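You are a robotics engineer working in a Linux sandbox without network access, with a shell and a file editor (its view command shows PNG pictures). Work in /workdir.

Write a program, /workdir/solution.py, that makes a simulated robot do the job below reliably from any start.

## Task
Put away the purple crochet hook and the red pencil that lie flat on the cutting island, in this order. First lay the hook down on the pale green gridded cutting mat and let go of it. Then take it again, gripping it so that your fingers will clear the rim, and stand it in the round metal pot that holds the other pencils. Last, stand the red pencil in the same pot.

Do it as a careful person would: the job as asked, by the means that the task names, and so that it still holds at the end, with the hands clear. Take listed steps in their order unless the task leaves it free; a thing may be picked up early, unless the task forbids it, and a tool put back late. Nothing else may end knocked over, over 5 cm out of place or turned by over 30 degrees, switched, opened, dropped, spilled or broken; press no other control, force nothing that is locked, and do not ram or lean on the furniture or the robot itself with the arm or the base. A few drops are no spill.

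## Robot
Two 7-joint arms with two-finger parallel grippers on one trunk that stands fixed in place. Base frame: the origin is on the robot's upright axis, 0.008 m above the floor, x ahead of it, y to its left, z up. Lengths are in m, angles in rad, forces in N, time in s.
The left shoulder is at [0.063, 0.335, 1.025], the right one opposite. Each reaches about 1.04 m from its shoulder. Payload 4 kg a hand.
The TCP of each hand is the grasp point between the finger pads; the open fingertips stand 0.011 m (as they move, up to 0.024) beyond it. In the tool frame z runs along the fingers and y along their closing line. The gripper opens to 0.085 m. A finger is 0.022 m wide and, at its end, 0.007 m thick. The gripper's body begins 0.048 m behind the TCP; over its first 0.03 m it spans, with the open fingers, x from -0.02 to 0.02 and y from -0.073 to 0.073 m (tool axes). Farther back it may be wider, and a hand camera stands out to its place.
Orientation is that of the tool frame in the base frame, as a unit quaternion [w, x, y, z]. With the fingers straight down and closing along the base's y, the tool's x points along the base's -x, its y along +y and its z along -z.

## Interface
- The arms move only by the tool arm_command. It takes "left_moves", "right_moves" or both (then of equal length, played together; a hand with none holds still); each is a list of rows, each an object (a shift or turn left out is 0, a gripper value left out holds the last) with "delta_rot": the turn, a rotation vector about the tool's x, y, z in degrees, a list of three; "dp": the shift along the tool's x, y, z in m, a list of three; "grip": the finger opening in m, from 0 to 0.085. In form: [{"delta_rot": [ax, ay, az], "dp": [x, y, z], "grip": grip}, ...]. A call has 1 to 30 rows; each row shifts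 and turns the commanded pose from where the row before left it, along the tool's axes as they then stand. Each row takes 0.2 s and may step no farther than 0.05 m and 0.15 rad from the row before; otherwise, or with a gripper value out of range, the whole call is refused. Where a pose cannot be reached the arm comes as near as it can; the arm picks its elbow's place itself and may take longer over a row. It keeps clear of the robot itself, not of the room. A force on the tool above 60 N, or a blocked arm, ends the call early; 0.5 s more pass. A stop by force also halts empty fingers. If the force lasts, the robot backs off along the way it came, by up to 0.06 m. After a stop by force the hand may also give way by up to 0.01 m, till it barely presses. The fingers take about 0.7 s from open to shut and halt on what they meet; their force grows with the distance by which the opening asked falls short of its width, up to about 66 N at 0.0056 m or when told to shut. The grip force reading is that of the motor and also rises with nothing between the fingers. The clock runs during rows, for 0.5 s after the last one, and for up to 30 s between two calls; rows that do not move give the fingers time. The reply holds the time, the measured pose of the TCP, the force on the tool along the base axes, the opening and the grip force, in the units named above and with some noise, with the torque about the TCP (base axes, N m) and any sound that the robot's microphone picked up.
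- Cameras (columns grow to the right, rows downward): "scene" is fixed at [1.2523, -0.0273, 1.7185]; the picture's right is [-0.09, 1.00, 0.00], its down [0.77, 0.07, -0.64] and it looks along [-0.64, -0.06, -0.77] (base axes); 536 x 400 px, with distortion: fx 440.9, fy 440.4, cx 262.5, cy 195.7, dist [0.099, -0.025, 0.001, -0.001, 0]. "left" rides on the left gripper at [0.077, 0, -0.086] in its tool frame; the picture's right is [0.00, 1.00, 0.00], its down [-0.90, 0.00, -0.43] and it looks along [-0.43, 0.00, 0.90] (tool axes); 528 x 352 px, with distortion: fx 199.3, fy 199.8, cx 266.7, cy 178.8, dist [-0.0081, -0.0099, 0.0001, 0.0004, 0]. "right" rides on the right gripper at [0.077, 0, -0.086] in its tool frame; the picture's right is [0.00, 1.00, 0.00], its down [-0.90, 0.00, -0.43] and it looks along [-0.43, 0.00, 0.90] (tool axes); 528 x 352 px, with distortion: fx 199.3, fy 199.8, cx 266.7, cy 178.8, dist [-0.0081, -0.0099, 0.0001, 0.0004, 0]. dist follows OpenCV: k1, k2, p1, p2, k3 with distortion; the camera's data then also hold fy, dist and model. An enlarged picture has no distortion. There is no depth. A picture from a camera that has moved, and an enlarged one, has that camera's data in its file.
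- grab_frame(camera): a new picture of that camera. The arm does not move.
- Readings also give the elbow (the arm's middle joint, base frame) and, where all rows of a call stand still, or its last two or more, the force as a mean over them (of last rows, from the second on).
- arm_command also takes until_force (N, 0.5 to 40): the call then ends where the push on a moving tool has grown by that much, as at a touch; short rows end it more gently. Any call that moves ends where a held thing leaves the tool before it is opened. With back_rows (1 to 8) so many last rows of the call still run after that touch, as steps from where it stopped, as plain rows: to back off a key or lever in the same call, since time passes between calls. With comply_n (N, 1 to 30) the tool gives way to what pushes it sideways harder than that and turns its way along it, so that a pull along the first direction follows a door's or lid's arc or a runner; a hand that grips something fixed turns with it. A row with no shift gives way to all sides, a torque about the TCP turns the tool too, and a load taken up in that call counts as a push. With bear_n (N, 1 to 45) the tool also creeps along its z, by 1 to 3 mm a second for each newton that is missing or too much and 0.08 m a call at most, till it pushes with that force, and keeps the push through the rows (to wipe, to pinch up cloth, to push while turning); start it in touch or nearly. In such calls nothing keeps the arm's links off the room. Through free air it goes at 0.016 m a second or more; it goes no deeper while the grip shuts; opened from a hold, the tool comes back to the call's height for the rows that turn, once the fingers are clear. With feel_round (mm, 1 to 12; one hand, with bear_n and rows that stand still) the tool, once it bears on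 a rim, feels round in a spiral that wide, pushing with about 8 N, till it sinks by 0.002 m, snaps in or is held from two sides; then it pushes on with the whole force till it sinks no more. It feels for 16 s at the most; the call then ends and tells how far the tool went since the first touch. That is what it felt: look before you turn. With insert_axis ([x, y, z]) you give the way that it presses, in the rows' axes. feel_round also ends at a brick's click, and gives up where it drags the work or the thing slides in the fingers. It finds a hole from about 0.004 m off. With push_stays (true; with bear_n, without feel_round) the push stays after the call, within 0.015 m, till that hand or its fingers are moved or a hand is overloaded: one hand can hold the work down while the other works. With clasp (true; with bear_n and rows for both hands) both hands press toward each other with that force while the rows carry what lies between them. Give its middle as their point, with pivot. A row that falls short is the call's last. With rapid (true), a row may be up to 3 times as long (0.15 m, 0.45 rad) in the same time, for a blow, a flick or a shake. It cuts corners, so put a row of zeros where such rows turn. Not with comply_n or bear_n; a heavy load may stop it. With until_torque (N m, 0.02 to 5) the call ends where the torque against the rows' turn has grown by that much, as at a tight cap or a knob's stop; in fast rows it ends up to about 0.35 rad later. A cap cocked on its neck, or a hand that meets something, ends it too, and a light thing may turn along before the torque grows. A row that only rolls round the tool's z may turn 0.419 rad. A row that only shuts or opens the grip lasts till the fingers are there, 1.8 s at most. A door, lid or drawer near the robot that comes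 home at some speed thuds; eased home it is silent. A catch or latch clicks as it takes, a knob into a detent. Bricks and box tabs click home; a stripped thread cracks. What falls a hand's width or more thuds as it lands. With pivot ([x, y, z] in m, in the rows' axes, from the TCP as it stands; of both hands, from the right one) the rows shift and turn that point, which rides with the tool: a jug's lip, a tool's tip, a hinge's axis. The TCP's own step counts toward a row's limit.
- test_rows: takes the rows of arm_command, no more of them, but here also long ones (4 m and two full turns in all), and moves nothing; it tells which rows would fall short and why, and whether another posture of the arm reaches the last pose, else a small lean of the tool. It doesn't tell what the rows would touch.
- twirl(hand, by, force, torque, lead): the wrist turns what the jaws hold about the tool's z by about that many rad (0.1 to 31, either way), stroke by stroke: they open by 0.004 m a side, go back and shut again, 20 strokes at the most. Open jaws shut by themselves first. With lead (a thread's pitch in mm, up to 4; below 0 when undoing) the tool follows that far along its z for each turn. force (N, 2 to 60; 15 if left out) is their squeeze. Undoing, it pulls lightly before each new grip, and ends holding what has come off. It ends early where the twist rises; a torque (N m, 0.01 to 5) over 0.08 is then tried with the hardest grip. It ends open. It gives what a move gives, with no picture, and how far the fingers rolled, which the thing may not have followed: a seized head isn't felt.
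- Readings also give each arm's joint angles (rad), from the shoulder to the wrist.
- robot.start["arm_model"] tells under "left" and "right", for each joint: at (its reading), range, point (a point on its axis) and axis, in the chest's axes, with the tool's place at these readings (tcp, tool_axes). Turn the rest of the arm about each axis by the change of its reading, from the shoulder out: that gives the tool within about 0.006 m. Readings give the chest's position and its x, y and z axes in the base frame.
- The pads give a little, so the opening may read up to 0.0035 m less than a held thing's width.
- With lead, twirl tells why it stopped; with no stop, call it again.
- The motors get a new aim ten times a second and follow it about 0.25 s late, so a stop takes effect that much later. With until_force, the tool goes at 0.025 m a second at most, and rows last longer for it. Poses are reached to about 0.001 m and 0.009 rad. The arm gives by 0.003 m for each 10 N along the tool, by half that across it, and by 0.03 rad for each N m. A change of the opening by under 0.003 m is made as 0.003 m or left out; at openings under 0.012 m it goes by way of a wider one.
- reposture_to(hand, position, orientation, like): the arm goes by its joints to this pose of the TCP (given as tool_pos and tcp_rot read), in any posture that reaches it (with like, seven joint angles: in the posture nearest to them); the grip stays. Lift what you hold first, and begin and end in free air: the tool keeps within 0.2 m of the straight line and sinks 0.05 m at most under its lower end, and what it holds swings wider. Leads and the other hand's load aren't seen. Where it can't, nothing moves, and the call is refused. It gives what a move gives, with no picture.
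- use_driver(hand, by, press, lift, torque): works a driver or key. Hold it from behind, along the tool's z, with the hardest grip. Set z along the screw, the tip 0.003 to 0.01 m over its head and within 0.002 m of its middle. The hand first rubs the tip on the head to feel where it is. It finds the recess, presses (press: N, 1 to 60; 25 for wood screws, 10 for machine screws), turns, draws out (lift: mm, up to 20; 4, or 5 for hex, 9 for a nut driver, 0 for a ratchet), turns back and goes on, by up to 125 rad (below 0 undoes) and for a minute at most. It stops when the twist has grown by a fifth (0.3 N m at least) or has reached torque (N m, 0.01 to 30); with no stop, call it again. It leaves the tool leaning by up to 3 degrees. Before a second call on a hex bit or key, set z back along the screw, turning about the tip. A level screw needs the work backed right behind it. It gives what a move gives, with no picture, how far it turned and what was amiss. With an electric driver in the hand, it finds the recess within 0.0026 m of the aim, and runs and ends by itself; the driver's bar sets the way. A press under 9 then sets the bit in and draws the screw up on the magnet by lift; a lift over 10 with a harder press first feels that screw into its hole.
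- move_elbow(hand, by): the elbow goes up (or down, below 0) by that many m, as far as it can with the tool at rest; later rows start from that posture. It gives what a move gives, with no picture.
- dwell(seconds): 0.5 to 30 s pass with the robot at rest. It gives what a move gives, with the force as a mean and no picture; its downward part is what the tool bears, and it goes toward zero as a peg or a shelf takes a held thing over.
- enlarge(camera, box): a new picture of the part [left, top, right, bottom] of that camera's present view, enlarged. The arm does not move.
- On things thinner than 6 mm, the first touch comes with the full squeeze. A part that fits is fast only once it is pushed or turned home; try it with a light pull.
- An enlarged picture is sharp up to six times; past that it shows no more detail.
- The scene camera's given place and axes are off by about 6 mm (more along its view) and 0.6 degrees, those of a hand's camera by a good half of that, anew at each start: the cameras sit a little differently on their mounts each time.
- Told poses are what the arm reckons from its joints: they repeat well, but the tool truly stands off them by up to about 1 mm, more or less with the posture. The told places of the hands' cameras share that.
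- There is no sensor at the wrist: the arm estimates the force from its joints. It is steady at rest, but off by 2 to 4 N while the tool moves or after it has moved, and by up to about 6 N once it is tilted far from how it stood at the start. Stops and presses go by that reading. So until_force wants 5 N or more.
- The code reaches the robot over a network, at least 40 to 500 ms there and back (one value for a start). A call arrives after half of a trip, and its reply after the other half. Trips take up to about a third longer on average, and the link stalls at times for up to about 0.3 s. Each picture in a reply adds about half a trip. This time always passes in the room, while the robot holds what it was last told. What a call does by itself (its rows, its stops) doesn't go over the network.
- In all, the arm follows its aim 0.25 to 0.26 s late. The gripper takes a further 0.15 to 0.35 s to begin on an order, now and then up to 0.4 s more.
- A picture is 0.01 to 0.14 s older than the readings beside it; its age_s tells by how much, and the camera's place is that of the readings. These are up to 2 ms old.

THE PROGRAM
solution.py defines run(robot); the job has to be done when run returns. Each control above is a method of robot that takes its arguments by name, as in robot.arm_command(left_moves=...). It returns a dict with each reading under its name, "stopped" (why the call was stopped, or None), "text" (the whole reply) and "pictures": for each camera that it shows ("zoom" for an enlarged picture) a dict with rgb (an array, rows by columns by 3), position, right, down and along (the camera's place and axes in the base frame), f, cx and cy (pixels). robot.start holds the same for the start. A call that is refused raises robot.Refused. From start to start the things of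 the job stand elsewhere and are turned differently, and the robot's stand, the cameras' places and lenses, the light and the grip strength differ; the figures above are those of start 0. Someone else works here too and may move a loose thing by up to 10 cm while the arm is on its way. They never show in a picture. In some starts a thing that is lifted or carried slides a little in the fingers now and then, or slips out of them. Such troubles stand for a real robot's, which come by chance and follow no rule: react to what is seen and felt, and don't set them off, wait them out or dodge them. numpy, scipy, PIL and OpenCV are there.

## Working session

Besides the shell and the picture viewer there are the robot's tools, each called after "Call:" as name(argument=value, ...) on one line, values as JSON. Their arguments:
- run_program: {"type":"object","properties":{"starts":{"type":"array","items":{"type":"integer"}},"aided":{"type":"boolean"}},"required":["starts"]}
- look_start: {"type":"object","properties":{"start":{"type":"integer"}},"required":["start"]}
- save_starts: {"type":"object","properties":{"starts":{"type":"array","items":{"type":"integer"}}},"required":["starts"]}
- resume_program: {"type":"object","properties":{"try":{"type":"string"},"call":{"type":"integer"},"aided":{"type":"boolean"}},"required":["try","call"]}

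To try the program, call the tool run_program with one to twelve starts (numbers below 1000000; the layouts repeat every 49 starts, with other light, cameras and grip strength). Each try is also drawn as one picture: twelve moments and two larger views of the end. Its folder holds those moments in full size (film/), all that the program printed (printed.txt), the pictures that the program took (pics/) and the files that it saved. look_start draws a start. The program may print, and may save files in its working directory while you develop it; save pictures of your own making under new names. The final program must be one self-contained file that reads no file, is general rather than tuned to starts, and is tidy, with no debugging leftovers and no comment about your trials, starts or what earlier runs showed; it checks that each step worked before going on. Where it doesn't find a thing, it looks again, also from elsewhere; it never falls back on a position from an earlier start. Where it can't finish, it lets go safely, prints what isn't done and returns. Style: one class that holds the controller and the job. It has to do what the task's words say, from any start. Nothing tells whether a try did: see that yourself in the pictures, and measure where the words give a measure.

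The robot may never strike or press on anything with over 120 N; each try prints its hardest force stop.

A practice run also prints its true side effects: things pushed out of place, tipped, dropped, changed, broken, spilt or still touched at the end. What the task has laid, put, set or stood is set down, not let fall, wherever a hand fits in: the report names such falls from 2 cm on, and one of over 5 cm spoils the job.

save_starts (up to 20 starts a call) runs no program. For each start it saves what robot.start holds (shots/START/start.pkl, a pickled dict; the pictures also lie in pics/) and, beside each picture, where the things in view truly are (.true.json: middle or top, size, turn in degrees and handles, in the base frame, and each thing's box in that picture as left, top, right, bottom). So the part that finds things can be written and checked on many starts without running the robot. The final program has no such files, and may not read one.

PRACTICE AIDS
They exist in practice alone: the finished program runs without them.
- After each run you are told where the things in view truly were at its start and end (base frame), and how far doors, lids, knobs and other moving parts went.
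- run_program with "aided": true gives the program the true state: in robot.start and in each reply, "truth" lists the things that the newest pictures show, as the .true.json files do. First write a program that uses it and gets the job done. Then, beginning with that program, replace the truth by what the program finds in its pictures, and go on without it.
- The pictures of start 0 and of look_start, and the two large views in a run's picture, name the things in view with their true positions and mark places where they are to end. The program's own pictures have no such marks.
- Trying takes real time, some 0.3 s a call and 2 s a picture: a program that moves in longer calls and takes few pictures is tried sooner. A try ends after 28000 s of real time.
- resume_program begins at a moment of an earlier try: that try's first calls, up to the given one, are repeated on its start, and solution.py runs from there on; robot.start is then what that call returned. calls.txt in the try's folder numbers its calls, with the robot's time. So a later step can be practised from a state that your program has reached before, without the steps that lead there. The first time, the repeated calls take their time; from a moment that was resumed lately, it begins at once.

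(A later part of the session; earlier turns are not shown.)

```bash
cd /workdir && ls && wc src/*.py && cat build.sh && cat src/a_head.py
```

```text
__pycache__
build.sh
dbg.txt
dev
final_v1.py
pics
runs
shots
solution.py
src
src_old
src_v2
src_v3
src_v4
src_v5
src_v6
src_v7
src_v8
start0
view
  177  1090  7432 src/a_head.py
  137   745  6879 src/b_move.py
  476  3438 29485 src/c_see.py
  255  2020 16690 src/d_plan.py
  303  1581 14886 src/e_steps.py
 1348  8874 75372 total
#!/bin/bash
cd /workdir
python3 - "$1" <<'PY'
import re,sys
parts=[open('src/'+f).read().strip('\n') for f in ('a_head.py','b_move.py','c_see.py','d_plan.py','e_steps.py')]
s=parts[0]+'\n\n\n'+'\n\n'.join(parts[1:])+'\n'
if sys.argv[1]=='final': s=''.join(l for l in s.splitlines(True) if not l.strip().startswith('self.debug'))
else: s+=open('dev/debug.py').read()
open('solution.py','w').write(s)
PY
python3 -m py_compile solution.py && wc -l solution.py
"""Put away a crochet hook and a red pencil.

The hand cameras survey the island. The hook is laid on the bare cutting mat and
let go. It is taken again near its tip with the hand leaning far over, swung
upright, and set down butt first in a gap between the pencils in the pot, with
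the fingers above the rim. The red pencil follows it into the pot. A rod that
lies so that its tip can't be taken is first laid down another way round.
"""
from collections import namedtuple
from contextlib import suppress
from itertools import product

import cv2
import numpy as np
from scipy import ndimage
from scipy.spatial import cKDTree
from scipy.spatial.transform import Rotation

# A rod's length, the length, width and height of its coloured body from the butt on, the width
# of the neck beyond that, and how far from the butt it can be gripped.
Rod = namedtuple("Rod", "length body width height neck reaches")
# A grasp: the hand, the rod, the pinched point in the tool frame, its distance from the butt,
# the turn of the camera's side from the rod's way (0 or pi), and the hand's lean along the rod.
Grasp = namedtuple("Grasp", "hand name point reach turn pitch")
# A picture in log colour, the pixels that the own gripper doesn't hide, and the camera matrix.
View = namedtuple("View", "image valid matrix")

RODS = {"hook": Rod(0.146, 0.090, 0.012, 0.011, 0.006, (0.014, 0.03, 0.05, 0.072, 0.135)),
        "pencil": Rod(0.160, 0.145, 0.009, 0.008, 0.006, (0.014, 0.04, 0.075, 0.11, 0.141))}
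POT_RADIUS, POT_HEIGHT, POT_FLOOR, PENCIL_FEET, PENCIL_TOPS = 0.052, 0.120, 0.004, 0.0245, 0.195
MAT_THICKNESS, RIM_MARGIN, PENCIL_LEAN, WORST_SAG = 0.003, 0.007, 0.15, 0.5

HANDS = {"left": 1, "right": -1}
UP = np.array([0.0, 0.0, 1.0])
CAMERA = np.array([0.077, 0.0, -0.086])
UPPER_ARM, FOREARM, WRIST = 0.421, 0.314, 0.309
USUAL_POSTURE = [0.0, 0.0, 0.0, 1.3, 0.0, 1.3, 0.0]
ELBOW_SWIVELS = np.radians([0, -50, 45, 90])[:, None]
FINGERTIP, HALF_FINGER, WIDE_OPEN = 0.024, 0.011, 0.085
EYE_HEIGHT, LONGEST_SPAN = 1.34, 0.729
HOVER, PLAY, PAD_LIFT = 0.035, 0.016, 0.001
STEP_COST, WORST_COST, MOST_STEPS, MOST_TROUBLES = 7.0, 400.0, 60, 18

# The map of the work area in front of the robot.
MAP_CORNER, MAP_SHAPE, CELL = np.array([0.2, -0.7]), (260, 350), 0.004


class Trouble(Exception):
    """A step did not work out. Its weight is how much of the job's patience that uses up."""

    def __init__(self, reason, weight=1):
        super().__init__(reason)
        self.weight = weight


def way(heading):
    """The level unit vectors of headings."""
    return np.stack([np.cos(heading), np.sin(heading), np.zeros_like(heading, float)], -1)


def bearing(vector):
    return np.arctan2(vector[..., 1], vector[..., 0])


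def wrap(angle):
    return (angle + np.pi) % (2 * np.pi) - np.pi


def norm(vector):
    return np.linalg.norm(vector, axis=-1)


def dot(a, b):
    return np.sum(a * b, -1)


def excess(value, start, scale):
    """A cost that sets in where value passes start and is 1 one scale farther on."""
    return np.maximum((value - start) / scale, 0) ** 2


def middle(values):
    """The median along the first axis of the values that are known."""
    return np.ma.median(np.ma.masked_invalid(values), axis=0).filled(np.nan)


def tool_axes(angles):
    """Tool axes, as columns, for heading, pitch and roll. The camera's side faces the heading,
    the fingers swing that way by pitch from straight down, and the hand leans left by roll."""
    heading, pitch, roll = angles[..., 0], angles[..., 1:2], angles[..., 2:]
    ahead, top = way(heading), np.cos(roll) * UP + np.sin(roll) * way(heading + np.pi / 2)
    x, z = np.cos(pitch) * ahead + np.sin(pitch) * top, np.sin(pitch) * ahead - np.cos(pitch) * top
    return np.stack([x, np.cross(z, x), z], -1)


def tool_pose(tcp, axes):
    """Poses: the place of the TCP followed by heading, pitch and roll."""
    heading = bearing(axes[..., 1]) + np.pi / 2
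    pitch = np.arctan2(dot(axes[..., 2], way(heading)), dot(axes[..., 0], way(heading)))
    return np.concatenate([tcp, np.stack([heading, pitch, np.arcsin(axes[..., 2, 1])], -1)], -1)


def camera_pose(eye, heading, pitch):
    """The pose that puts a hand's camera at a place."""
    angles = np.array([heading, pitch, 0.0])
    return np.r_[eye - tool_axes(angles) @ CAMERA, angles]


def raised(poses, height):
    return poses + np.array([0, 0, height, 0, 0, 0])


def tipping(heading, angle):
    """Rotation matrices that tip what is upright by an angle toward a heading."""
    turns = np.asarray(angle)[..., None] * way(heading + np.pi / 2)
    return Rotation.from_rotvec(turns.reshape(-1, 3)).as_matrix().reshape(*turns.shape, 3)


def rod_in_hand(grasp):
    """The butt and the direction of a held rod in the tool frame."""
    axis = np.cos(grasp.turn) * np.array([np.cos(grasp.pitch), 0, np.sin(grasp.pitch)])
    return grasp.point - grasp.reach * axis, axis


def thickness(grasp):
    rod = RODS[grasp.name]
    return rod.width if grasp.reach < rod.body else rod.neck


def along_rod(place, distances):
    """Points on a rod whose place is its butt followed by its heading and its slope."""
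    ahead = np.cos(place[4]) * way(place[3]) + np.sin(place[4]) * UP
    return place[:3] + np.asarray(distances)[..., None] * ahead


def swung(place, reach, angle):
    """The place of a rod that is turned level about a point so far from its butt."""
    turned = place + [0, 0, 0, angle, 0]
    return np.r_[place[:3] + along_rod(place, reach) - along_rod(turned, reach), turned[3:]]


def project(matrix, points):
    seen = points @ matrix[:, :3].T + matrix[:, 3]
    return seen[..., :2] / np.maximum(seen[..., 2:], 1e-6)


def sample(image, pixels):
    """The values of an image at a two-dimensional array of pixels; zero outside it."""
    pixels = np.clip(pixels, -9, 9999).astype(np.float32)
    return cv2.remap(image, pixels[..., 0], pixels[..., 1], cv2.INTER_LINEAR)


def disc(radius):
    return cv2.getStructuringElement(cv2.MORPH_ELLIPSE, (2 * radius + 1, 2 * radius + 1))


def hand_spheres(opening):
    """Spheres (x, y, z, radius) in the tool frame that fill out the gripper and the wrist."""
    back = np.sqrt(0.0572 ** 2 - (opening / 2 - 0.005) ** 2) - 0.0572
    pad, spheres = opening / 2, []
    joint, knuckle = np.array([pad + 0.026, back - 0.028]), np.array([0.054 + 0.1 * opening, 1.5 * back - 0.064])
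    for side, face in product((-1, 1), (-1, 1)):
        spheres += [(face * 0.007, side * (pad + 0.0035), back + 0.020, 0.0045),
                    (face * 0.005, side * (pad + 0.007), back + 0.010, 0.0075),
                    (face * 0.005, side * (pad + 0.007), back - 0.003, 0.0075),
                    (face * 0.006, side * joint[0], joint[1], 0.008)]
        spheres += [(face * 0.012, side * ((pad + 0.009) * (1 - t) + 0.013 * t),
                     (back - 0.019) * (1 - t) - 0.077 * t, 0.008) for t in (0, 0.3, 0.6)]
    for side in (-1, 1):
        spheres += [(0, side * y, z, 0.013) for y, z in ((joint + knuckle) / 2, knuckle, (0.04, -0.08))]
        spheres += [(0, side * 0.014, -0.088, 0.028), (0.06, side * 0.024, -0.16, 0.026)]
    spheres += [(0, 0, -0.11, 0.039), (0, 0, -0.135, 0.04), (-0.043, 0, -0.097, 0.019), (-0.043, 0, -0.116, 0.019),
                (0.084, 0, -0.10, 0.024), (0.055, 0, -0.112, 0.014), (0, 0, -WRIST, 0.058)]
    spheres += [(0, 0, z, 0.046) for z in (-0.165, -0.2, -0.235, -0.27)]
    return np.array(spheres)
```

```bash
cd /workdir && cat src/e_steps.py
```

```text
    # ------------------------------------------------------------------ looking round

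    def survey(self):
        """Look over the whole island with both hands, from other places each time."""
        if self.field is None:
            self.follow({hand: raised(self.pose(hand), max(EYE_HEIGHT - 0.11 - self.pose(hand)[2], 0))
                         for hand in HANDS})
        stations = [(0.43, 0.24), (0.55, 0.28), (0.67, 0.24), (0.63, 0.10), (0.47, 0.09), (0.36, 0.14)]
        if self.top is not None:
            stations = list(stations + self.random.uniform([-0.03, 0], [0.01, 0.06], (len(stations), 2)))
        shots = {hand: [] for hand in HANDS}
        for hand in HANDS:
            if self.field is not None:
                self.park(hand)
            self.grip(hand, WIDE_OPEN)
        for pair in zip(stations, stations[::-1]):
            stopped = self.follow({hand: camera_pose(np.array([x, side * y, EYE_HEIGHT]), 0, x)
                                   for (hand, side), (x, y) in zip(HANDS.items(), pair)})
            if stopped:
                raise Trouble(stopped)
            for hand in HANDS:
                shots[hand].append(self.snap(hand, [64, 0, 464, 267]))
        for hand in HANDS:
            if not self.mount[hand].any():
                self.calibrate(hand, shots[hand])
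        self.map_island({hand: [self.view(hand, *shot) for shot in series] for hand, series in shots.items()})

    def map_island(self, views):
        """Set the maps and find the pot and the rods, from each hand's views."""
        mosaic, plain = self.map_surfaces(views, self.map_heights(views))
        views = views["left"] + views["right"]
        self.pot = self.find_pot(views)
        if self.pot is None:
            raise Trouble("the pot was not found")
        cells = self.level_grid(MAP_CORNER, MAP_SHAPE, CELL, self.top)
        self.relief[(norm(cells - self.pot) < POT_RADIUS + 0.025) & (self.relief > 0.07)] = 0
        self.relief[norm(cells - self.pot) < POT_RADIUS + 0.008] = 0
        self.lying = {name: self.find_rod(name, views) for name in set(RODS) - self.standing}
        self.lying = {name: place for name, place in self.lying.items() if place is not None}
        self.map_free_top(plain & (norm(cells - self.pot) > POT_RADIUS + 0.02))
        self.tidy_relief(mosaic)
        self.map_gaps()
        self.pencils, self.inspected = [], False
        self.set_stems([])

    def set_stems(self, stems):
        """Note what stands in the pot. There may be unseen feet of pencils all round, and where
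        nothing is known, whole pencils."""
        ring = way(np.radians(np.arange(0, 360, 10)))
        feet, rises = self.pot + PENCIL_FEET * ring, (POT_RADIUS - PENCIL_FEET) * ring + PENCIL_TOPS * UP
        stems = stems + list(zip(feet, feet + (0.15 if stems else 1) * rises))
        self.stems = cKDTree(np.vstack([np.linspace(foot, top, 80) for foot, top in stems]))

    def look_round(self, place, half, bottom, top):
        """Views of a block round a place from four sides above it, by the nearer hand."""
        hand = self.held.hand if self.held else min(HANDS, key=lambda h: norm(place[:3] - self.shoulders[h]))
        heading, views = bearing(place[:3] - self.shoulders[hand]), []
        far = norm(place[:2] - self.shoulders[hand][:2])
        back, pitch = max(far - 0.7, 0), 0.6 + 1.5 * max(far - 0.7, 0)
        for ahead, left in ((-0.1, 0), (-0.05, 0.06), (0, 0), (-0.05, -0.06)):
            eye = np.r_[place[:2], EYE_HEIGHT] + (ahead - back) * way(heading) + left * way(heading + np.pi / 2)
            pose = self.within_reach(hand, camera_pose(eye, heading, pitch))
            if views:
                self.go(hand, pose, 0.03)
            else:
                self.travel(hand, pose)
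                if not self.held:
                    self.grip(hand, WIDE_OPEN)
            views.append(self.look_at(hand, self.block(place, half, self.top + bottom, self.top + top)))
        return views

    def glimpse_pot(self):
        """Where the scene camera sees the pot; not a number if it doesn't."""
        rim = self.top + POT_HEIGHT
        pot = self.find_pot([self.look_at("scene", self.block(self.pot, 0.16, rim, rim))], self.pot)
        return np.full(3, np.nan) if pot is None else pot

    def inspect_pot(self):
        """Find the pot's place exactly, its pencils, and which of the rods stand in it."""
        self.glimpse = self.glimpse_pot()
        for half in (0.062, 0.17, 0.062):
            views = self.look_round(self.pot, half, POT_HEIGHT - 0.02, POT_HEIGHT + 0.05)
            pot = self.find_pot(views, self.pot)
            if pot is None:
                continue
            moved, self.pot = norm(pot - self.pot) > 0.015, pot
            if moved:
                self.pencils = []
            elif half < 0.1:
                rods = {name: self.find_standing(name, views) for name in RODS
                        if name not in self.lying and not (self.held and self.held.name == name)}
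                self.standing = {name for name in rods if rods[name]}
                self.pencils += self.find_pencils(views) + self.find_shafts(views)
                self.set_stems(self.pencils + [rods[name] for name in self.standing])
                self.inspected = True
                return
        self.pot = None
        raise Trouble("the pot is no longer where it was")

    def locate(self, name):
        """Look for a rod round where it was last, then in the pot, then all over the island."""
        place = self.last_seen.pop(name, None)
        if place is not None:
            place = self.find_rod(name, self.look_round(place, 0.2, 0, 0.03), place)
        if place is not None and norm(along_rod(place, RODS[name].length / 2)[:2] - self.pot[:2]) > POT_RADIUS:
            self.lying[name] = place
            return
        self.inspect_pot()
        if name not in self.standing:
            self.survey()
            if name not in self.lying:
                raise Trouble(f"the {name} was not found", weight=4)

    def lose(self, name, near):
        """Forget where a rod is, except roughly."""
        self.lying.pop(name, None)
        self.held, self.last_seen[name] = None, near[:3]

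    # ------------------------------------------------------------------ the steps

    def hover(self, hand, pose, *heights):
        return self.within_reach(hand, np.array([raised(pose, height) for height in heights]))

    def check_hold(self):
        if self.opening(self.held.hand) < 0.003:
            raise Trouble(f"the {self.held.name} has slipped out")

    def feel_top(self, hand):
        """Correct the height of the top, and of all that is on it, by fingertips that rest on the ground."""
        tcp, axes = self.frame(hand)
        shift = tcp[2] - np.abs(axes[2]) @ [HALF_FINGER, self.opening(hand) / 2 + 0.007, FINGERTIP] - self.ground(tcp)
        if -0.012 < shift < 0.007:
            self.felt.append(self.top + shift)
            shift = np.median(self.felt) - self.top
            self.top += shift
            for places in (self.pot, self.spots, *self.lying.values()):
                places[..., 2] += shift

    def confirm(self, hand, name):
        """Make sure from a hovering hand that a rod lies about where it should, and note just where."""
        rod, place = RODS[name], self.lying[name]
        ends = along_rod(place, [-0.03, rod.length + 0.02])
        view = self.look_at(hand, np.vstack([self.block(end, 0.025, end[2], end[2]) for end in ends]))
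        fit = self.fit_rod(name, self.without_pot(view), np.r_[along_rod(place, rod.body / 2), place[3:]])
        seen = fit and np.r_[along_rod(fit[0], -rod.body / 2), fit[0][3:]]
        self.debug = fit and (seen, fit[1], fit[2])
        if not fit or fit[1] < 0.45 or norm(seen[:2] - place[:2]) > 0.012 or abs(seen[3] - place[3]) > 0.1:
            self.lose(name, ends.mean(0))
            raise Trouble(f"the {name} is not where it was expected")
        self.lying[name] = seen
        return seen

    def pick(self, name):
        """Grip a rod that lies flat and lift it a little."""
        grasp, roll, skew = self.choose_grasp(name)
        hand, planned = grasp.hand, self.poses_at(grasp, swung(self.lying[name], grasp.reach, skew), roll)
        self.travel(hand, self.hover(hand, planned, HOVER)[0], thickness(grasp) + PLAY)
        self.missed.append((hand, planned))
        place = self.confirm(hand, name)
        goal = self.poses_at(grasp, swung(place, grasp.reach, skew), roll)
        self.lose(name, along_rod(place, RODS[name].length / 2))
        self.go(hand, self.hover(hand, goal, HOVER - 0.01, 0.011), 0.01)
        if self.touch(hand, goal[2], 0.015 if place[4] == 0 else 0.003):
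            self.feel_top(hand)
            self.go(hand, raised(self.pose(hand), PAD_LIFT - 0.8 * PLAY * abs(np.sin(roll))))
        if self.pose(hand)[2] > goal[2] + 0.008:
            raise Trouble(f"something keeps the hand from the {name}")
        self.grip(hand, 0)
        if not 0.003 < self.opening(hand) < RODS[name].width + 0.003:
            raise Trouble(f"the grip missed the {name}")
        self.held = self.taken = grasp
        self.missed.pop()
        self.go(hand, self.hover(hand, self.pose(hand), HOVER), 0.01)

    def lay(self, spot, roll):
        """Lay the held rod down at a spot and let go of it."""
        hand, name, goal = self.held.hand, self.held.name, self.poses_at(self.taken, spot, roll)
        self.travel(hand, self.hover(hand, goal, HOVER)[0])
        self.check_hold()
        self.go(hand, self.hover(hand, goal, HOVER - 0.01, 0.012), 0.01)
        if not self.touch(hand, goal[2], 0.010):
            raise Trouble(f"there is nothing to lay the {name} on")
        self.go(hand, raised(self.pose(hand), PAD_LIFT + PLAY / 2 * abs(np.sin(roll))))
        self.grip(hand, self.opening(hand) + PLAY)
        self.held, self.lying[name] = None, spot
        self.laid.add(name)
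        self.go(hand, self.hover(hand, self.pose(hand), HOVER), 0.01)
        self.confirm(hand, name)

    def stand(self, path):
        """Lead the held rod into the pot, set it down with the fingers clear of the rim, and let go of it."""
        hand, name = self.held.hand, self.held.name
        self.travel(hand, path[0])
        if norm(self.glimpse_pot() - self.glimpse) > 0.015:
            self.inspected = False
            raise Trouble("the pot has been moved")
        seen = self.measure_hold()
        self.check_hold()
        if seen is None:
            return self.put_down(False)
        if abs(seen.pitch - self.held.pitch) > 0.05:
            self.held = seen
            raise Trouble(f"the {name} has turned in the fingers")
        spheres = hand_spheres(self.opening(hand) + PLAY / 2)
        lowest = path[-1, :3] + spheres[:, :3] @ tool_axes(path[-1, 3:]).T
        leeway, near = np.min(self.gaps(lowest, entering=True) - spheres[:, 3]), raised(path[-1], 0.012)
        self.missed.append((hand, path[-1]))
        self.inspected = False
        try:
            self.go(hand, np.vstack([path[path[:, 2] > near[2]], near]), 0.005, until_force=10)
            if self.touch(hand, path[-1, 2], np.clip(leeway, -0.003, 0.004)):
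                self.go(hand, raised(self.pose(hand), 2 * PAD_LIFT))
            self.grip(hand, self.opening(hand) + PLAY / 2)
            self.lose(name, self.pot)
            self.missed.pop()
        finally:
            passed = 1 + np.sum(path[1:, 2] > self.pose(hand)[2] + 0.005)
            self.follow({hand: path[:passed][::-1]}, 0.008)

    def put_down(self, into_pot):
        """Take the held rod into the pot, or else to the spot from which it goes there best."""
        self.check_hold()
        cost, path = self.plan_entry(self.held) if into_pot else (np.inf, None)
        costs, rolls = self.rate_places(self.taken, self.spots, True)
        best = np.argmin(costs + self.outlook)
        if cost < costs[best] + self.outlook[best]:
            self.stand(path)
        else:
            self.lay(self.spots[best], rolls[best])

    def recover(self):
        """After trouble, note a rod that was lost and take low hands up from the top."""
        if self.held and self.opening(self.held.hand) < 0.003:
            self.lose(self.held.name, self.pose(self.held.hand))
        for hand in HANDS:
            pose = self.pose(hand)
            if not self.held and self.opening(hand) < 0.015:
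                self.grip(hand, self.opening(hand) + PLAY)
            if self.top and pose[2] < self.top + 0.05:
                self.follow({hand: self.hover(hand, pose, HOVER)}, 0.01)

    def advance(self, name):
        """Take the next step toward having a rod stand in the pot."""
        if self.pot is not None and not self.inspected:
            self.inspect_pot()
        elif self.held:
            self.put_down(self.inspected and self.held.name not in self.awaits_mat)
        elif self.pot is None:
            self.survey()
        elif name not in self.lying:
            self.locate(name)
        else:
            if name in self.laid and self.mat[self.cells(along_rod(self.lying[name], [0, RODS[name].length]))].all():
                self.awaits_mat.discard(name)
            self.pick(name)

    def attempt(self, step, *arguments):
        """Take a step, and recover if it goes wrong. Returns the weight of the trouble, if any."""
        try:
            step(*arguments)
            return 0
        except (Trouble, self.robot.Refused) as trouble:
            print(trouble)
            with suppress(Trouble, self.robot.Refused):
                self.recover()
            return getattr(trouble, "weight", 1)

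    def let_go(self):
        """Set down what is still held."""
        for _ in range(3):
            if self.held:
                self.attempt(self.put_down, False)
        if self.held:
            hand = self.held.hand
            self.attempt(self.touch, hand, self.top, 0)
            self.grip(hand, self.opening(hand) + PLAY)
            self.held = None
            self.attempt(self.recover)

    def put_away(self, name):
        """Work at a rod until it is seen to stand in the pot, or there is no hope left of that."""
        troubles = 0
        for _ in range(MOST_STEPS):
            troubles += self.attempt(self.advance, name)
            if name in self.standing or troubles >= MOST_TROUBLES:
                break
        self.let_go()

    def run(self):
        for name in RODS:
            self.put_away(name)
        if self.field is not None:
            for hand in HANDS:
                self.attempt(self.park, hand)
        for name in self.awaits_mat:
            print(f"Not done: the {name} was not laid on the cutting mat.")
        for name in sorted(set(RODS) - self.standing):
            print(f"Not done: the {name} does not stand in the pot.")


def run(robot):
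    Job(robot).run()
```

```bash
cd /workdir && cat src/b_move.py
```

```text
class Job:
    """The controller and the job."""

    def __init__(self, robot):
        self.robot, self.reading, self.random = robot, robot.start, np.random.default_rng(0)
        chest, model = np.array(robot.start["chest position"]), robot.start["arm_model"]
        self.shoulders = {hand: chest + np.array(model[hand]["point"][0]) * [1, 1, 0] for hand in HANDS}
        self.mount = {hand: np.zeros(3) for hand in HANDS}
        self.top = self.relief = self.field = self.mat = self.bare = self.free = self.astray = None
        self.pot = self.glimpse = self.stems = self.taken = self.held = self.spots = self.outlook = None
        self.lying, self.last_seen, self.standing, self.missed, self.felt = {}, {}, set(), [], []
        self.pencils, self.awaits_mat, self.laid, self.inspected = [], {"hook"}, set(), False

    # ------------------------------------------------------------------ moving

    def frame(self, hand, reading=None):
        """The place and the axes of a tool."""
        reading = reading or self.reading
        turn = Rotation.from_quat(np.roll(reading[hand + "_tcp_rot"], -1))
        return np.array(reading[hand + "_tool_pos"]), turn.as_matrix()

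    def pose(self, hand):
        return self.unwound(hand, tool_pose(*self.frame(hand)))

    def opening(self, hand):
        return self.reading[hand + "_grip_width"]

    def span(self, hand, poses):
        """From the shoulder to the wrist."""
        return poses[..., :3] - WRIST * tool_axes(poses[..., 3:])[..., 2] - self.shoulders[hand]

    def unwound(self, hand, poses):
        """The same poses, with headings within half a turn of the way the arm points."""
        outward, poses = bearing(self.span(hand, poses)), np.array(poses)
        poses[..., 3] = outward + wrap(poses[..., 3] - outward)
        return poses

    def within_reach(self, hand, poses):
        """The poses, drawn toward the shoulder where the arm is too short for them."""
        span, poses = self.span(hand, poses), np.array(poses)
        poses[..., :3] -= span * np.maximum(1 - LONGEST_SPAN / norm(span), 0)[..., None]
        return poses

    def rows(self, hand, poses, stride, swing):
        """The rows that lead a hand through poses, in steps of at most stride (m) and swing (rad)."""
        corners = np.vstack([self.pose(hand), self.unwound(hand, poses)])
        moves = np.diff(corners, axis=0)
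        sizes = np.maximum(norm(moves[:, :3]) / stride, np.abs(moves[:, 3:]).sum(1) / swing)
        marks = np.r_[0, np.cumsum(sizes + 1e-9)]
        at = np.linspace(0, marks[-1], int(marks[-1]) + 2)
        poses = np.stack([np.interp(at, marks, column) for column in corners.T], -1)
        axes = tool_axes(poses[:, 3:])
        back = axes[:-1].transpose(0, 2, 1)
        shifts = np.einsum("nij,nj->ni", back, np.diff(poses[:, :3], axis=0))
        turns = np.degrees(Rotation.from_matrix(back @ axes[1:]).as_rotvec())
        return [{"dp": shift.tolist(), "delta_rot": turn.tolist()} for shift, turn in zip(shifts, turns)]

    def follow(self, paths, stride=0.03, **options):
        """Lead hands through their poses together. Returns why they were stopped, or None."""
        rows = {hand: self.rows(hand, poses, stride, min(4 * stride, 0.13)) for hand, poses in paths.items()}
        count = max(map(len, rows.values()))
        for first in range(0, count, 30):
            moves = {hand + "_moves": (series + [{}] * count)[first:min(first + 30, count)]
                     for hand, series in rows.items()}
            self.reading = self.robot.arm_command(**moves, **options)
            if self.reading["stopped"]:
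                return self.reading["stopped"]
        return None

    def go(self, hand, poses, stride=0.02, **options):
        """Lead a hand through poses and make sure that it is at the last."""
        goal = np.atleast_2d(poses)[-1]
        for _ in range(2):
            stopped = self.follow({hand: poses}, stride, **options)
            if stopped:
                raise Trouble(stopped)
            miss = self.pose(hand) - self.unwound(hand, goal)
            miss = max(norm(miss[:3]), 0.1 * norm(miss[3:]))
            if not 0.0012 < miss < 0.01:
                break
            poses = goal
        if miss > 0.004:
            self.missed.append((hand, goal))
            raise Trouble(f"the {hand} arm fell short of its goal")

    def travel(self, hand, goal, opening=None):
        """Take a hand to a pose by a clear route, with the other hand out of the way."""
        for other in set(HANDS) - {hand}:
            self.park(other)
        if not self.held:
            self.untangle(hand)
        if opening:
            self.grip(hand, opening)
        self.go_round(hand, goal)

    def untangle(self, hand):
        """Give an arm whose wrist or shoulder has flipped over its usual posture again, high up."""
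        joints = self.reading[hand + "_joint angles"]
        if joints[5] < 0 or abs(joints[0]) > 2.2:
            with suppress(Trouble, self.robot.Refused):
                self.go_round(hand, np.array([0.5, 0.42 * HANDS[hand], EYE_HEIGHT + 0.03, 0, 0.9, 0]))
                self.reading = self.robot.reposture_to(hand=hand, position=self.reading[hand + "_tool_pos"],
                                                       orientation=self.reading[hand + "_tcp_rot"], like=USUAL_POSTURE)

    def park(self, hand):
        rest = camera_pose(np.array([0.38, 0.42 * HANDS[hand], EYE_HEIGHT + 0.02]), 0, 0.2)
        if norm(self.pose(hand) - rest) > 0.03:
            self.go_round(hand, rest)

    def go_round(self, hand, goal):
        for boldness in (1, 1.5, 2):
            route = self.plan_route(hand, goal, boldness)
            verdict = self.robot.test_rows(**{hand + "_moves": self.rows(hand, route, 0.06, 0.35)[:30]})["text"]
            if "every row is in reach" in verdict:
                return self.go(hand, route, 0.03)
            self.debug = verdict
        self.missed.append((hand, goal))
        raise Trouble(f"the {hand} arm has no way to its goal")

    def grip(self, hand, opening):
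        if abs(opening - self.opening(hand)) > 0.002:
            self.reading = self.robot.arm_command(**{hand + "_moves": [{"grip": float(opening)}]})

    def touch(self, hand, height, beyond):
        """Lower a hand gently to a height or somewhat beyond. Returns whether it met something.
        The force reading is rough, so a stop that comes early is put to the test once more."""
        goal = raised(self.pose(hand), height - beyond - self.pose(hand)[2])
        for _ in range(2):
            stopped = self.follow({hand: goal}, 0.0015, until_force=6)
            if stopped and "force" not in stopped:
                raise Trouble(stopped)
            if self.pose(hand)[2] < height + 0.004:
                break
        return bool(stopped) or self.pose(hand)[2] > goal[2] + 0.0025
```

```bash
cd /workdir && cat src/d_plan.py
```

```text
    # ------------------------------------------------------------------ planning

    def map_gaps(self, without=None):
        """Set the field of distances from what lies on the island, leaving one rod out."""
        relief = self.relief.copy()
        for name, place in self.lying.items():
            line = along_rod(place, np.arange(0, RODS[name].length, 0.001))[:, None]
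            strip = line + np.arange(-0.024, 0.025, 0.002)[:, None] * way(place[3] + np.pi / 2)
            if name != without:
                np.maximum.at(relief, self.cells(strip[:, 11:14]), strip[:, 11:14, 2] - self.top + 0.005)
            elif line[..., 2].min() > self.top + 0.02:
                np.minimum.at(relief, self.cells(strip), strip[..., 2] - self.top - 0.014)
        heights = np.arange(0, 0.2, CELL)[:, None, None]
        self.field = (ndimage.distance_transform_edt(heights >= relief) * CELL).astype(np.float32)

    def gaps(self, points, entering=False):
        """The distances of points from the pot and from other things. The room in and over the pot,
        as far as its pencils stick out, counts as free only for a hand that is entering."""
        height = points[..., 2] - self.top
        level = np.clip(np.rint(height / CELL), 0, len(self.field) - 1).astype(int)
        gaps = self.field[(level, *self.cells(points))] + np.maximum(height - level * CELL, 0)
        if self.pot is None:
            return gaps
        out, over = norm(points[..., :2] - self.pot[:2]) - POT_RADIUS, np.maximum(height - POT_HEIGHT, 0)
        if entering:
            return np.minimum(gaps, np.hypot(out, over) - RIM_MARGIN)
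        return np.minimum(gaps, np.maximum(out - PENCIL_LEAN * over, height - PENCIL_TOPS))

    @staticmethod
    def spheres(opening, grasp=None):
        """The spheres that fill out a hand and the rod in it."""
        if grasp is None:
            return hand_spheres(opening)
        (butt, axis), rod = rod_in_hand(grasp), RODS[grasp.name]
        along = np.linspace(0.004, rod.length - 0.002, 20)
        radii = np.where(along < rod.body, rod.width, rod.neck) / 2
        return np.vstack([hand_spheres(opening), np.c_[butt + along[:, None] * axis, radii]])

    def cost(self, hand, poses, spheres, room=0.012, least=0.0, floor=-1.0, entering=False):
        """How bad poses are for nearing the arm's limits, or for leaving less than room (or, far worse,
        less than least) between the arm and other things or a level floor that high over the top."""
        axes, span = tool_axes(poses[..., 3:]), self.span(hand, poses)
        length = norm(span)
        unit = span / length[..., None]
        along = np.minimum((length ** 2 + UPPER_ARM ** 2 - FOREARM ** 2) / (2 * length), UPPER_ARM)[..., None]
        left = np.sqrt(UPPER_ARM ** 2 - along ** 2) * way(bearing(span) + np.pi / 2)
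        forearms = ((along * unit - span)[..., None, :] + np.cos(ELBOW_SWIVELS) * np.cross(unit, left)[..., None, :]
                    + HANDS[hand] * np.sin(ELBOW_SWIVELS) * left[..., None, :])
        bend = np.arccos(np.clip(-dot(forearms[..., 0, :], axes[..., 2]) / norm(forearms[..., 0, :]), -1, 1))
        twist = np.abs(wrap(poses[..., 3] - bearing(span)))
        costs = (excess(length, 0.69, 0.02) + excess(length, LONGEST_SPAN, 0.0004) + excess(-length, -0.38, 0.03)
                 + excess(bend, 1.75, 0.07) + excess(twist, 2.35, 0.12) + (twist / np.pi) ** 2
                 + excess(-norm(span[..., :2]), -0.25, 0.03))
        for side, pose in self.missed:
            apart = norm(poses[..., :3] - pose[:3]) + 0.15 * norm(wrap(poses[..., 3:] - pose[3:]))
            costs = costs + (side == hand) * excess(-apart, -0.08, 0.02)
        fit, shares = costs < WORST_COST, np.array([0.25, 0.5, 0.75, 1.0])
        centres = [poses[fit][:, None, :3] + spheres[:, :3] @ axes[fit].transpose(0, 2, 1)]
        centres += [self.shoulders[hand] + span[fit][:, None] + share * forearms[fit] for share in shares]
        centres = np.concatenate(centres, 1)
        radii = np.r_[spheres[:, 3], np.repeat(0.05 + 0.015 * shares, len(ELBOW_SWIVELS))]
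        gaps = np.minimum(self.gaps(centres, entering), centres[..., 2] - self.top - floor) - radii
        gap = np.ones(costs.shape)
        gap[fit] = gaps.min(1, initial=1)
        return costs + excess(-gap, -room, room / 3) + excess(-gap, -least, 0.001)

    def carrying_cost(self, grasp, poses):
        """How bad poses are for having a rod high up, off the open top, or where its free end would
        sweep something along if it sagged."""
        butt, axis = rod_in_hand(grasp)
        rod = np.linspace(butt, butt + RODS[grasp.name].length * axis, 9) @ tool_axes(poses[..., 3:]).swapaxes(-1, -2)
        sagged = poses[..., None, :3] + rod - WORST_SAG * norm(rod[..., :2])[..., None] * UP
        centre = poses[..., :3] + rod.mean(-2)
        fall = np.minimum(centre[..., 2] - self.top, 0.18)
        return (excess(self.astray[self.cells(centre)] + 0.15 * fall, 0, 0.02) + (fall / 0.08) ** 2
                + excess(-self.gaps(sagged).min(-1), -0.02, 0.003))

    def plan_route(self, hand, goal, boldness):
        """The poses of a smooth route to a goal that keeps well clear of things."""
        ends = np.array([self.pose(hand), self.unwound(hand, goal)])
        held = self.held if self.held and self.held.hand == hand else None
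        spheres = self.spheres(self.opening(hand), held)
        t = (1 - np.cos(np.linspace(0, np.pi, 32)))[:, None] / 2
        blend = np.hstack([(1 - t) ** 3, 3 * t * (1 - t) ** 2, 3 * t ** 2 * (1 - t), t ** 3])
        distance = min(norm(ends[1] - ends[0]), 0.3)
        mean = raised(np.array([[0.8, 0.2], [0.2, 0.8]]) @ ends, distance / 4)
        spread = np.array([0.3, 0.3, 0.3, 1.5, 1.2, 0.5]) * distance * boldness
        for _ in range(7):
            pulls = mean + spread * self.random.normal(size=(120, 2, 6)) * np.sign(np.arange(120))[:, None, None]
            routes = self.within_reach(hand, blend[:, ::3] @ ends + blend[:, 1:3] @ pulls)
            moves = np.diff(routes, axis=1)
            lengths = norm(moves[..., :3]) + 0.1 * norm(moves[..., 3:])
            least = np.minimum(0.35 * norm(routes[:, 1:, None, :3] - ends[:, :3]).min(-1), 0.02)
            costs = self.cost(hand, routes[:, 1:], spheres, room=0.045, least=least, floor=0.012)
            costs += (routes[:, 1:, 5] / 0.3) ** 2
            if held:
                costs = 2 * costs + self.carrying_cost(held, routes[:, 1:])
            order = np.argsort(dot(lengths, costs + 4))
            mean, spread = pulls[order[:12]].mean(0), 0.7 * pulls[order[:12]].std(0) + 0.3 * spread
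        route = routes[order[0]]
        costs = self.cost(hand, route, spheres)
        if costs.max() > max(costs[0], costs[-1]) + 30:
            self.missed.append((hand, goal))
            raise Trouble(f"the {hand} hand has no clear route")
        return route[1:]

    def find_rests(self):
        """For places all round the rim on which a rod may lean: the roomiest place for its foot,
        the way from there to the rim, and the cost of resting there."""
        outward, steps = way(np.radians(np.arange(0, 360, 10)))[:, None], np.arange(-0.012, 0.013, 0.004)
        shifts = np.array([(x, y, 0) for x, y in product(steps, steps) if np.hypot(x, y) < 0.013])
        feet = self.pot + 0.01 * outward + shifts + POT_FLOOR * UP
        rims = self.pot + 0.045 * outward + POT_HEIGHT * UP
        straying, gaps = excess(norm(shifts), 0, 0.005), self.stems.query(np.linspace(feet, rims, 12))[0]
        best = np.argmin(straying + excess(-gaps, -0.02, 0.0012).mean(0), 1)
        feet, rims = feet[np.arange(len(feet)), best], rims[:, 0]
        return feet, rims - feet, straying[best] + excess(-self.stems.query(rims + 0.01 * UP)[0], -0.03, 0.007)

    def plan_entry(self, grasp):
        """The cost and the poses of the best way to stand a rod, butt down, in the pot, leaning so
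        that it comes to rest on the rim in a gap between the pencils. The last stretch is straight."""
        if grasp.reach < POT_HEIGHT or grasp.pitch < 0.5 or not grasp.turn:
            return np.inf, None
        hand, rod, (feet, rises, costs) = grasp.hand, RODS[grasp.name], self.find_rests()
        options = np.meshgrid(np.arange(len(feet)), [0.5, 0.62, 0.74, 0.87], np.radians(np.arange(0, 360, 10)))
        rest, share, heading = (option.ravel() for option in options)
        lean = share * np.arccos(rises[:, 2] / norm(rises))[rest]
        upright = tool_axes(np.c_[heading, np.tile([grasp.pitch - np.pi / 2, 0], (len(heading), 1))])
        homeward, spheres = bearing(self.shoulders[hand] - self.pot), hand_spheres(thickness(grasp) + PLAY / 2)
        butt = rod_in_hand(grasp)[0]

        def poses(which, slant, out, back):
            toward = bearing(rises[rest[which]])
            foot = feet[rest[which]] + back * tipping(toward, lean[which]) @ UP + out * (PENCIL_TOPS + 0.02 - back) * UP
            axes = tipping(homeward, slant * out) @ tipping(toward, lean[which] * (1 - out)) @ upright[which]
            return tool_pose(foot - axes @ butt, axes)

        def rate(stances):
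            tcp, axes = stances[..., None, :3], tool_axes(stances[..., 3:]).swapaxes(-1, -2)
            rod_gap = self.stems.query(tcp + np.linspace(butt, grasp.point, 12) @ axes)[0].min(-1)
            hand_gaps = self.stems.query(tcp + spheres[:, :3] @ axes, distance_upper_bound=0.08)[0] - spheres[:, 3]
            return (self.cost(hand, stances, spheres, entering=True) + excess(-hand_gaps.min(-1), -0.019, 0.0015)
                    + excess(-rod_gap, -0.02, 0.0025) + excess(rod.width / 2 - rod_gap, -0.01, 0.0008))

        costs = costs[rest] + excess(-share, -0.87, 0.3) + excess(rod.width / rod.body - lean, -0.08, 0.02)
        if self.held:
            costs += 0.5 * np.abs(self.unwound(hand, poses(slice(None), 0, 1, 0))[:, 3] - self.pose(hand)[3])
        best = np.argsort(costs + rate(poses(slice(None), 0, 0, 0)))[:60]
        paths = np.stack([np.stack([poses(best, slant, out, back) for out in np.linspace(1, 0, 13) ** 1.3]
                                   + [poses(best, 0, 0, part * back) for part in (0.75, 0.5, 0.25, 0)], 1)
                          for slant, back in product((0, 0.2, 0.4), (0.02, 0.08))])
        along = rate(paths)
        costs = costs[best] + along.max(-1) + along.mean(-1)
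        return costs.min(), paths[np.unravel_index(np.argmin(costs), costs.shape)]

    @staticmethod
    def grasps(name):
        """The ways to grip a rod that lies flat, with the fingertips just off the ground, in which
        the hand doesn't hide the rod from its camera on the way down."""
        rod, found = RODS[name], []
        pitches = np.radians([-25, -12, 0, 10, 20, 30, 40, 50, 60])
        for hand, reach, turn, pitch in product(HANDS, rod.reaches, (0, np.pi), pitches):
            ahead, up = np.array([np.cos(pitch), 0, np.sin(pitch)]), np.array([np.sin(pitch), 0, -np.cos(pitch)])
            corner = np.array([-HALF_FINGER * np.clip(pitch / 0.3, -1, 1), 0, FINGERTIP])
            low = HALF_FINGER * abs(np.sin(pitch)) + FINGERTIP * np.cos(pitch) + PAD_LIFT
            point = (corner @ ahead) * ahead + (rod.height / 2 - low) * up
            sight = point + np.cos(turn) * (rod.body / 2 - reach) * ahead - HOVER * up - CAMERA
            if np.arctan2(-sight[0], sight[2]) < 1.02:
                found.append(Grasp(hand, name, point, reach, turn, pitch))
        return found

    @staticmethod
    def poses_at(grasp, places, rolls):
        """The poses in which a grasp has its rod at places, each a butt, a heading and a slope."""
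        pitch = grasp.pitch + places[..., 4] * np.cos(grasp.turn)
        angles = np.stack(np.broadcast_arrays(places[..., 3] + grasp.turn, pitch, rolls), -1)
        return np.concatenate([places[..., :3] - tool_axes(angles) @ rod_in_hand(grasp)[0], angles], -1)

    def rate_places(self, grasp, places, laying):
        """The costs of taking a rod from places, or of laying it there, and the best roll for each."""
        rolls = np.radians([0, -10, 10, -20, 20] if laying else [0, -4, 4, -8, 8])
        poses = self.poses_at(grasp, places[:, None], rolls)
        spheres = self.spheres(thickness(grasp) + PLAY, grasp if laying else None)
        costs = self.cost(grasp.hand, poses, spheres) + excess(np.abs(rolls), 0, 0.15 if laying else 0.04)
        costs += excess(norm(self.span(grasp.hand, raised(poses, HOVER))), LONGEST_SPAN, 0.005)
        costs += excess(np.abs(poses[..., 4] - 0.3), 0.76, 0.02)
        return costs.min(1), rolls[costs.argmin(1)]

    @staticmethod
    def in_sight(grasp, poses, place):
        """The share of a lying rod's body that the camera sees past the fingers from above poses."""
        body = along_rod(place, np.linspace(0, RODS[grasp.name].body, 30))
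        rays = (body - raised(poses, HOVER)[:, None, :3]) @ tool_axes(poses[:, 3:]) - CAMERA
        rays /= norm(rays)[..., None]
        spheres = hand_spheres(thickness(grasp) + PLAY)
        spheres = spheres[spheres[:, 2] > -0.09]
        return np.mean((norm(np.cross(rays[:, :, None], spheres[:, :3] - CAMERA)) - spheres[:, 3]).min(-1) > 0.0045, 1)

    def rate_taking(self, grasp):
        """The cost of taking a rod from where it lies, with the best roll and skew. Where room is
        short, a skewed hand lets the rod swing into line with the fingers as they shut."""
        place, skews = self.lying[grasp.name], np.radians([0, -5, 5, -10, 10, -15, 15, -20, 20])
        places = np.array([swung(place, grasp.reach, skew) for skew in skews])
        costs, rolls = self.rate_places(grasp, places, False)
        lines = np.array([along_rod(other, np.linspace(0, RODS[grasp.name].length, 20)) for other in places])
        brushing = excess(-self.gaps(lines), -0.004, 0.002).sum(1)
        costs += excess(np.abs(skews), 0, 0.06) + np.maximum(brushing - brushing[0], 0)
        costs += excess(-self.in_sight(grasp, self.poses_at(grasp, places, rolls), place), -0.68, 0.02)
        best = np.argmin(costs)
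        return costs[best], rolls[best], skews[best]

    def find_spots(self, name):
        """Places where a rod can lie flat and clear of things, and the cost of each."""
        rod = RODS[name]
        room = sum(ndimage.distance_transform_edt(area) for area in (self.bare, self.free)) * CELL
        centres = MAP_CORNER + CELL * self.random.choice(np.argwhere(room > 0.014), 40000)
        headings = self.random.uniform(-np.pi, np.pi, len(centres))
        ahead = way(headings)[:, :2]
        lines = centres[:, None] + np.linspace(-0.5, 0.5, 21)[:, None] * rod.length * ahead[:, None]
        least = room[self.cells(lines)].min(1)
        order = np.argsort(-least)[:np.sum(least > 0.014)]
        order = order[np.unique(np.rint(np.c_[centres / 0.05, headings / 0.4][order]), axis=0, return_index=True)[1]]
        heights = self.ground(centres[order]) + rod.height / 2
        places = np.c_[(centres - ahead * rod.length / 2)[order], heights, headings[order], 0 * heights]
        return places, excess(-least[order], -0.035, 0.007)

    def choose_grasp(self, name):
        """The grasp, roll and skew that lead into the pot at the least cost, by way of the mat where
        that is asked. Also sets the outlook: the cost of going on from each spot."""
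        self.map_gaps(name)
        self.spots, crowding = self.find_spots(name)
        grasps = self.grasps(name)
        balance = np.array([((grasp.reach - RODS[name].body / 2) / 0.06) ** 2 + STEP_COST for grasp in grasps])
        take, lay = (np.array([self.rate_places(grasp, self.spots, laying)[0] for grasp in grasps])
                     for laying in (False, True))
        take += balance[:, None]
        holding = np.array([self.plan_entry(grasp)[0] for grasp in grasps])

        def outlook():
            return crowding + (take + holding[:, None]).min(0)

        holding = np.minimum(holding, (lay + outlook()).min(1, initial=np.inf))
        self.outlook = outlook()
        if name in self.awaits_mat:
            on_mat = self.mat[self.cells(self.spots)]
            holding = (lay + self.outlook)[:, on_mat].min(1, initial=np.inf)
            self.outlook = np.where(on_mat, self.outlook, outlook())
        holding = np.minimum(holding, (lay + self.outlook).min(1, initial=np.inf))
        costs, rolls, skews = np.array([self.rate_taking(grasp) for grasp in grasps]).T
        best = np.argmin(costs + balance + holding)
        self.debug = costs[best], holding[best]
        if costs[best] + holding[best] > WORST_COST:
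            raise Trouble(f"there is no safe way to take the {name}")
        return grasps[best], rolls[best], skews[best]
```

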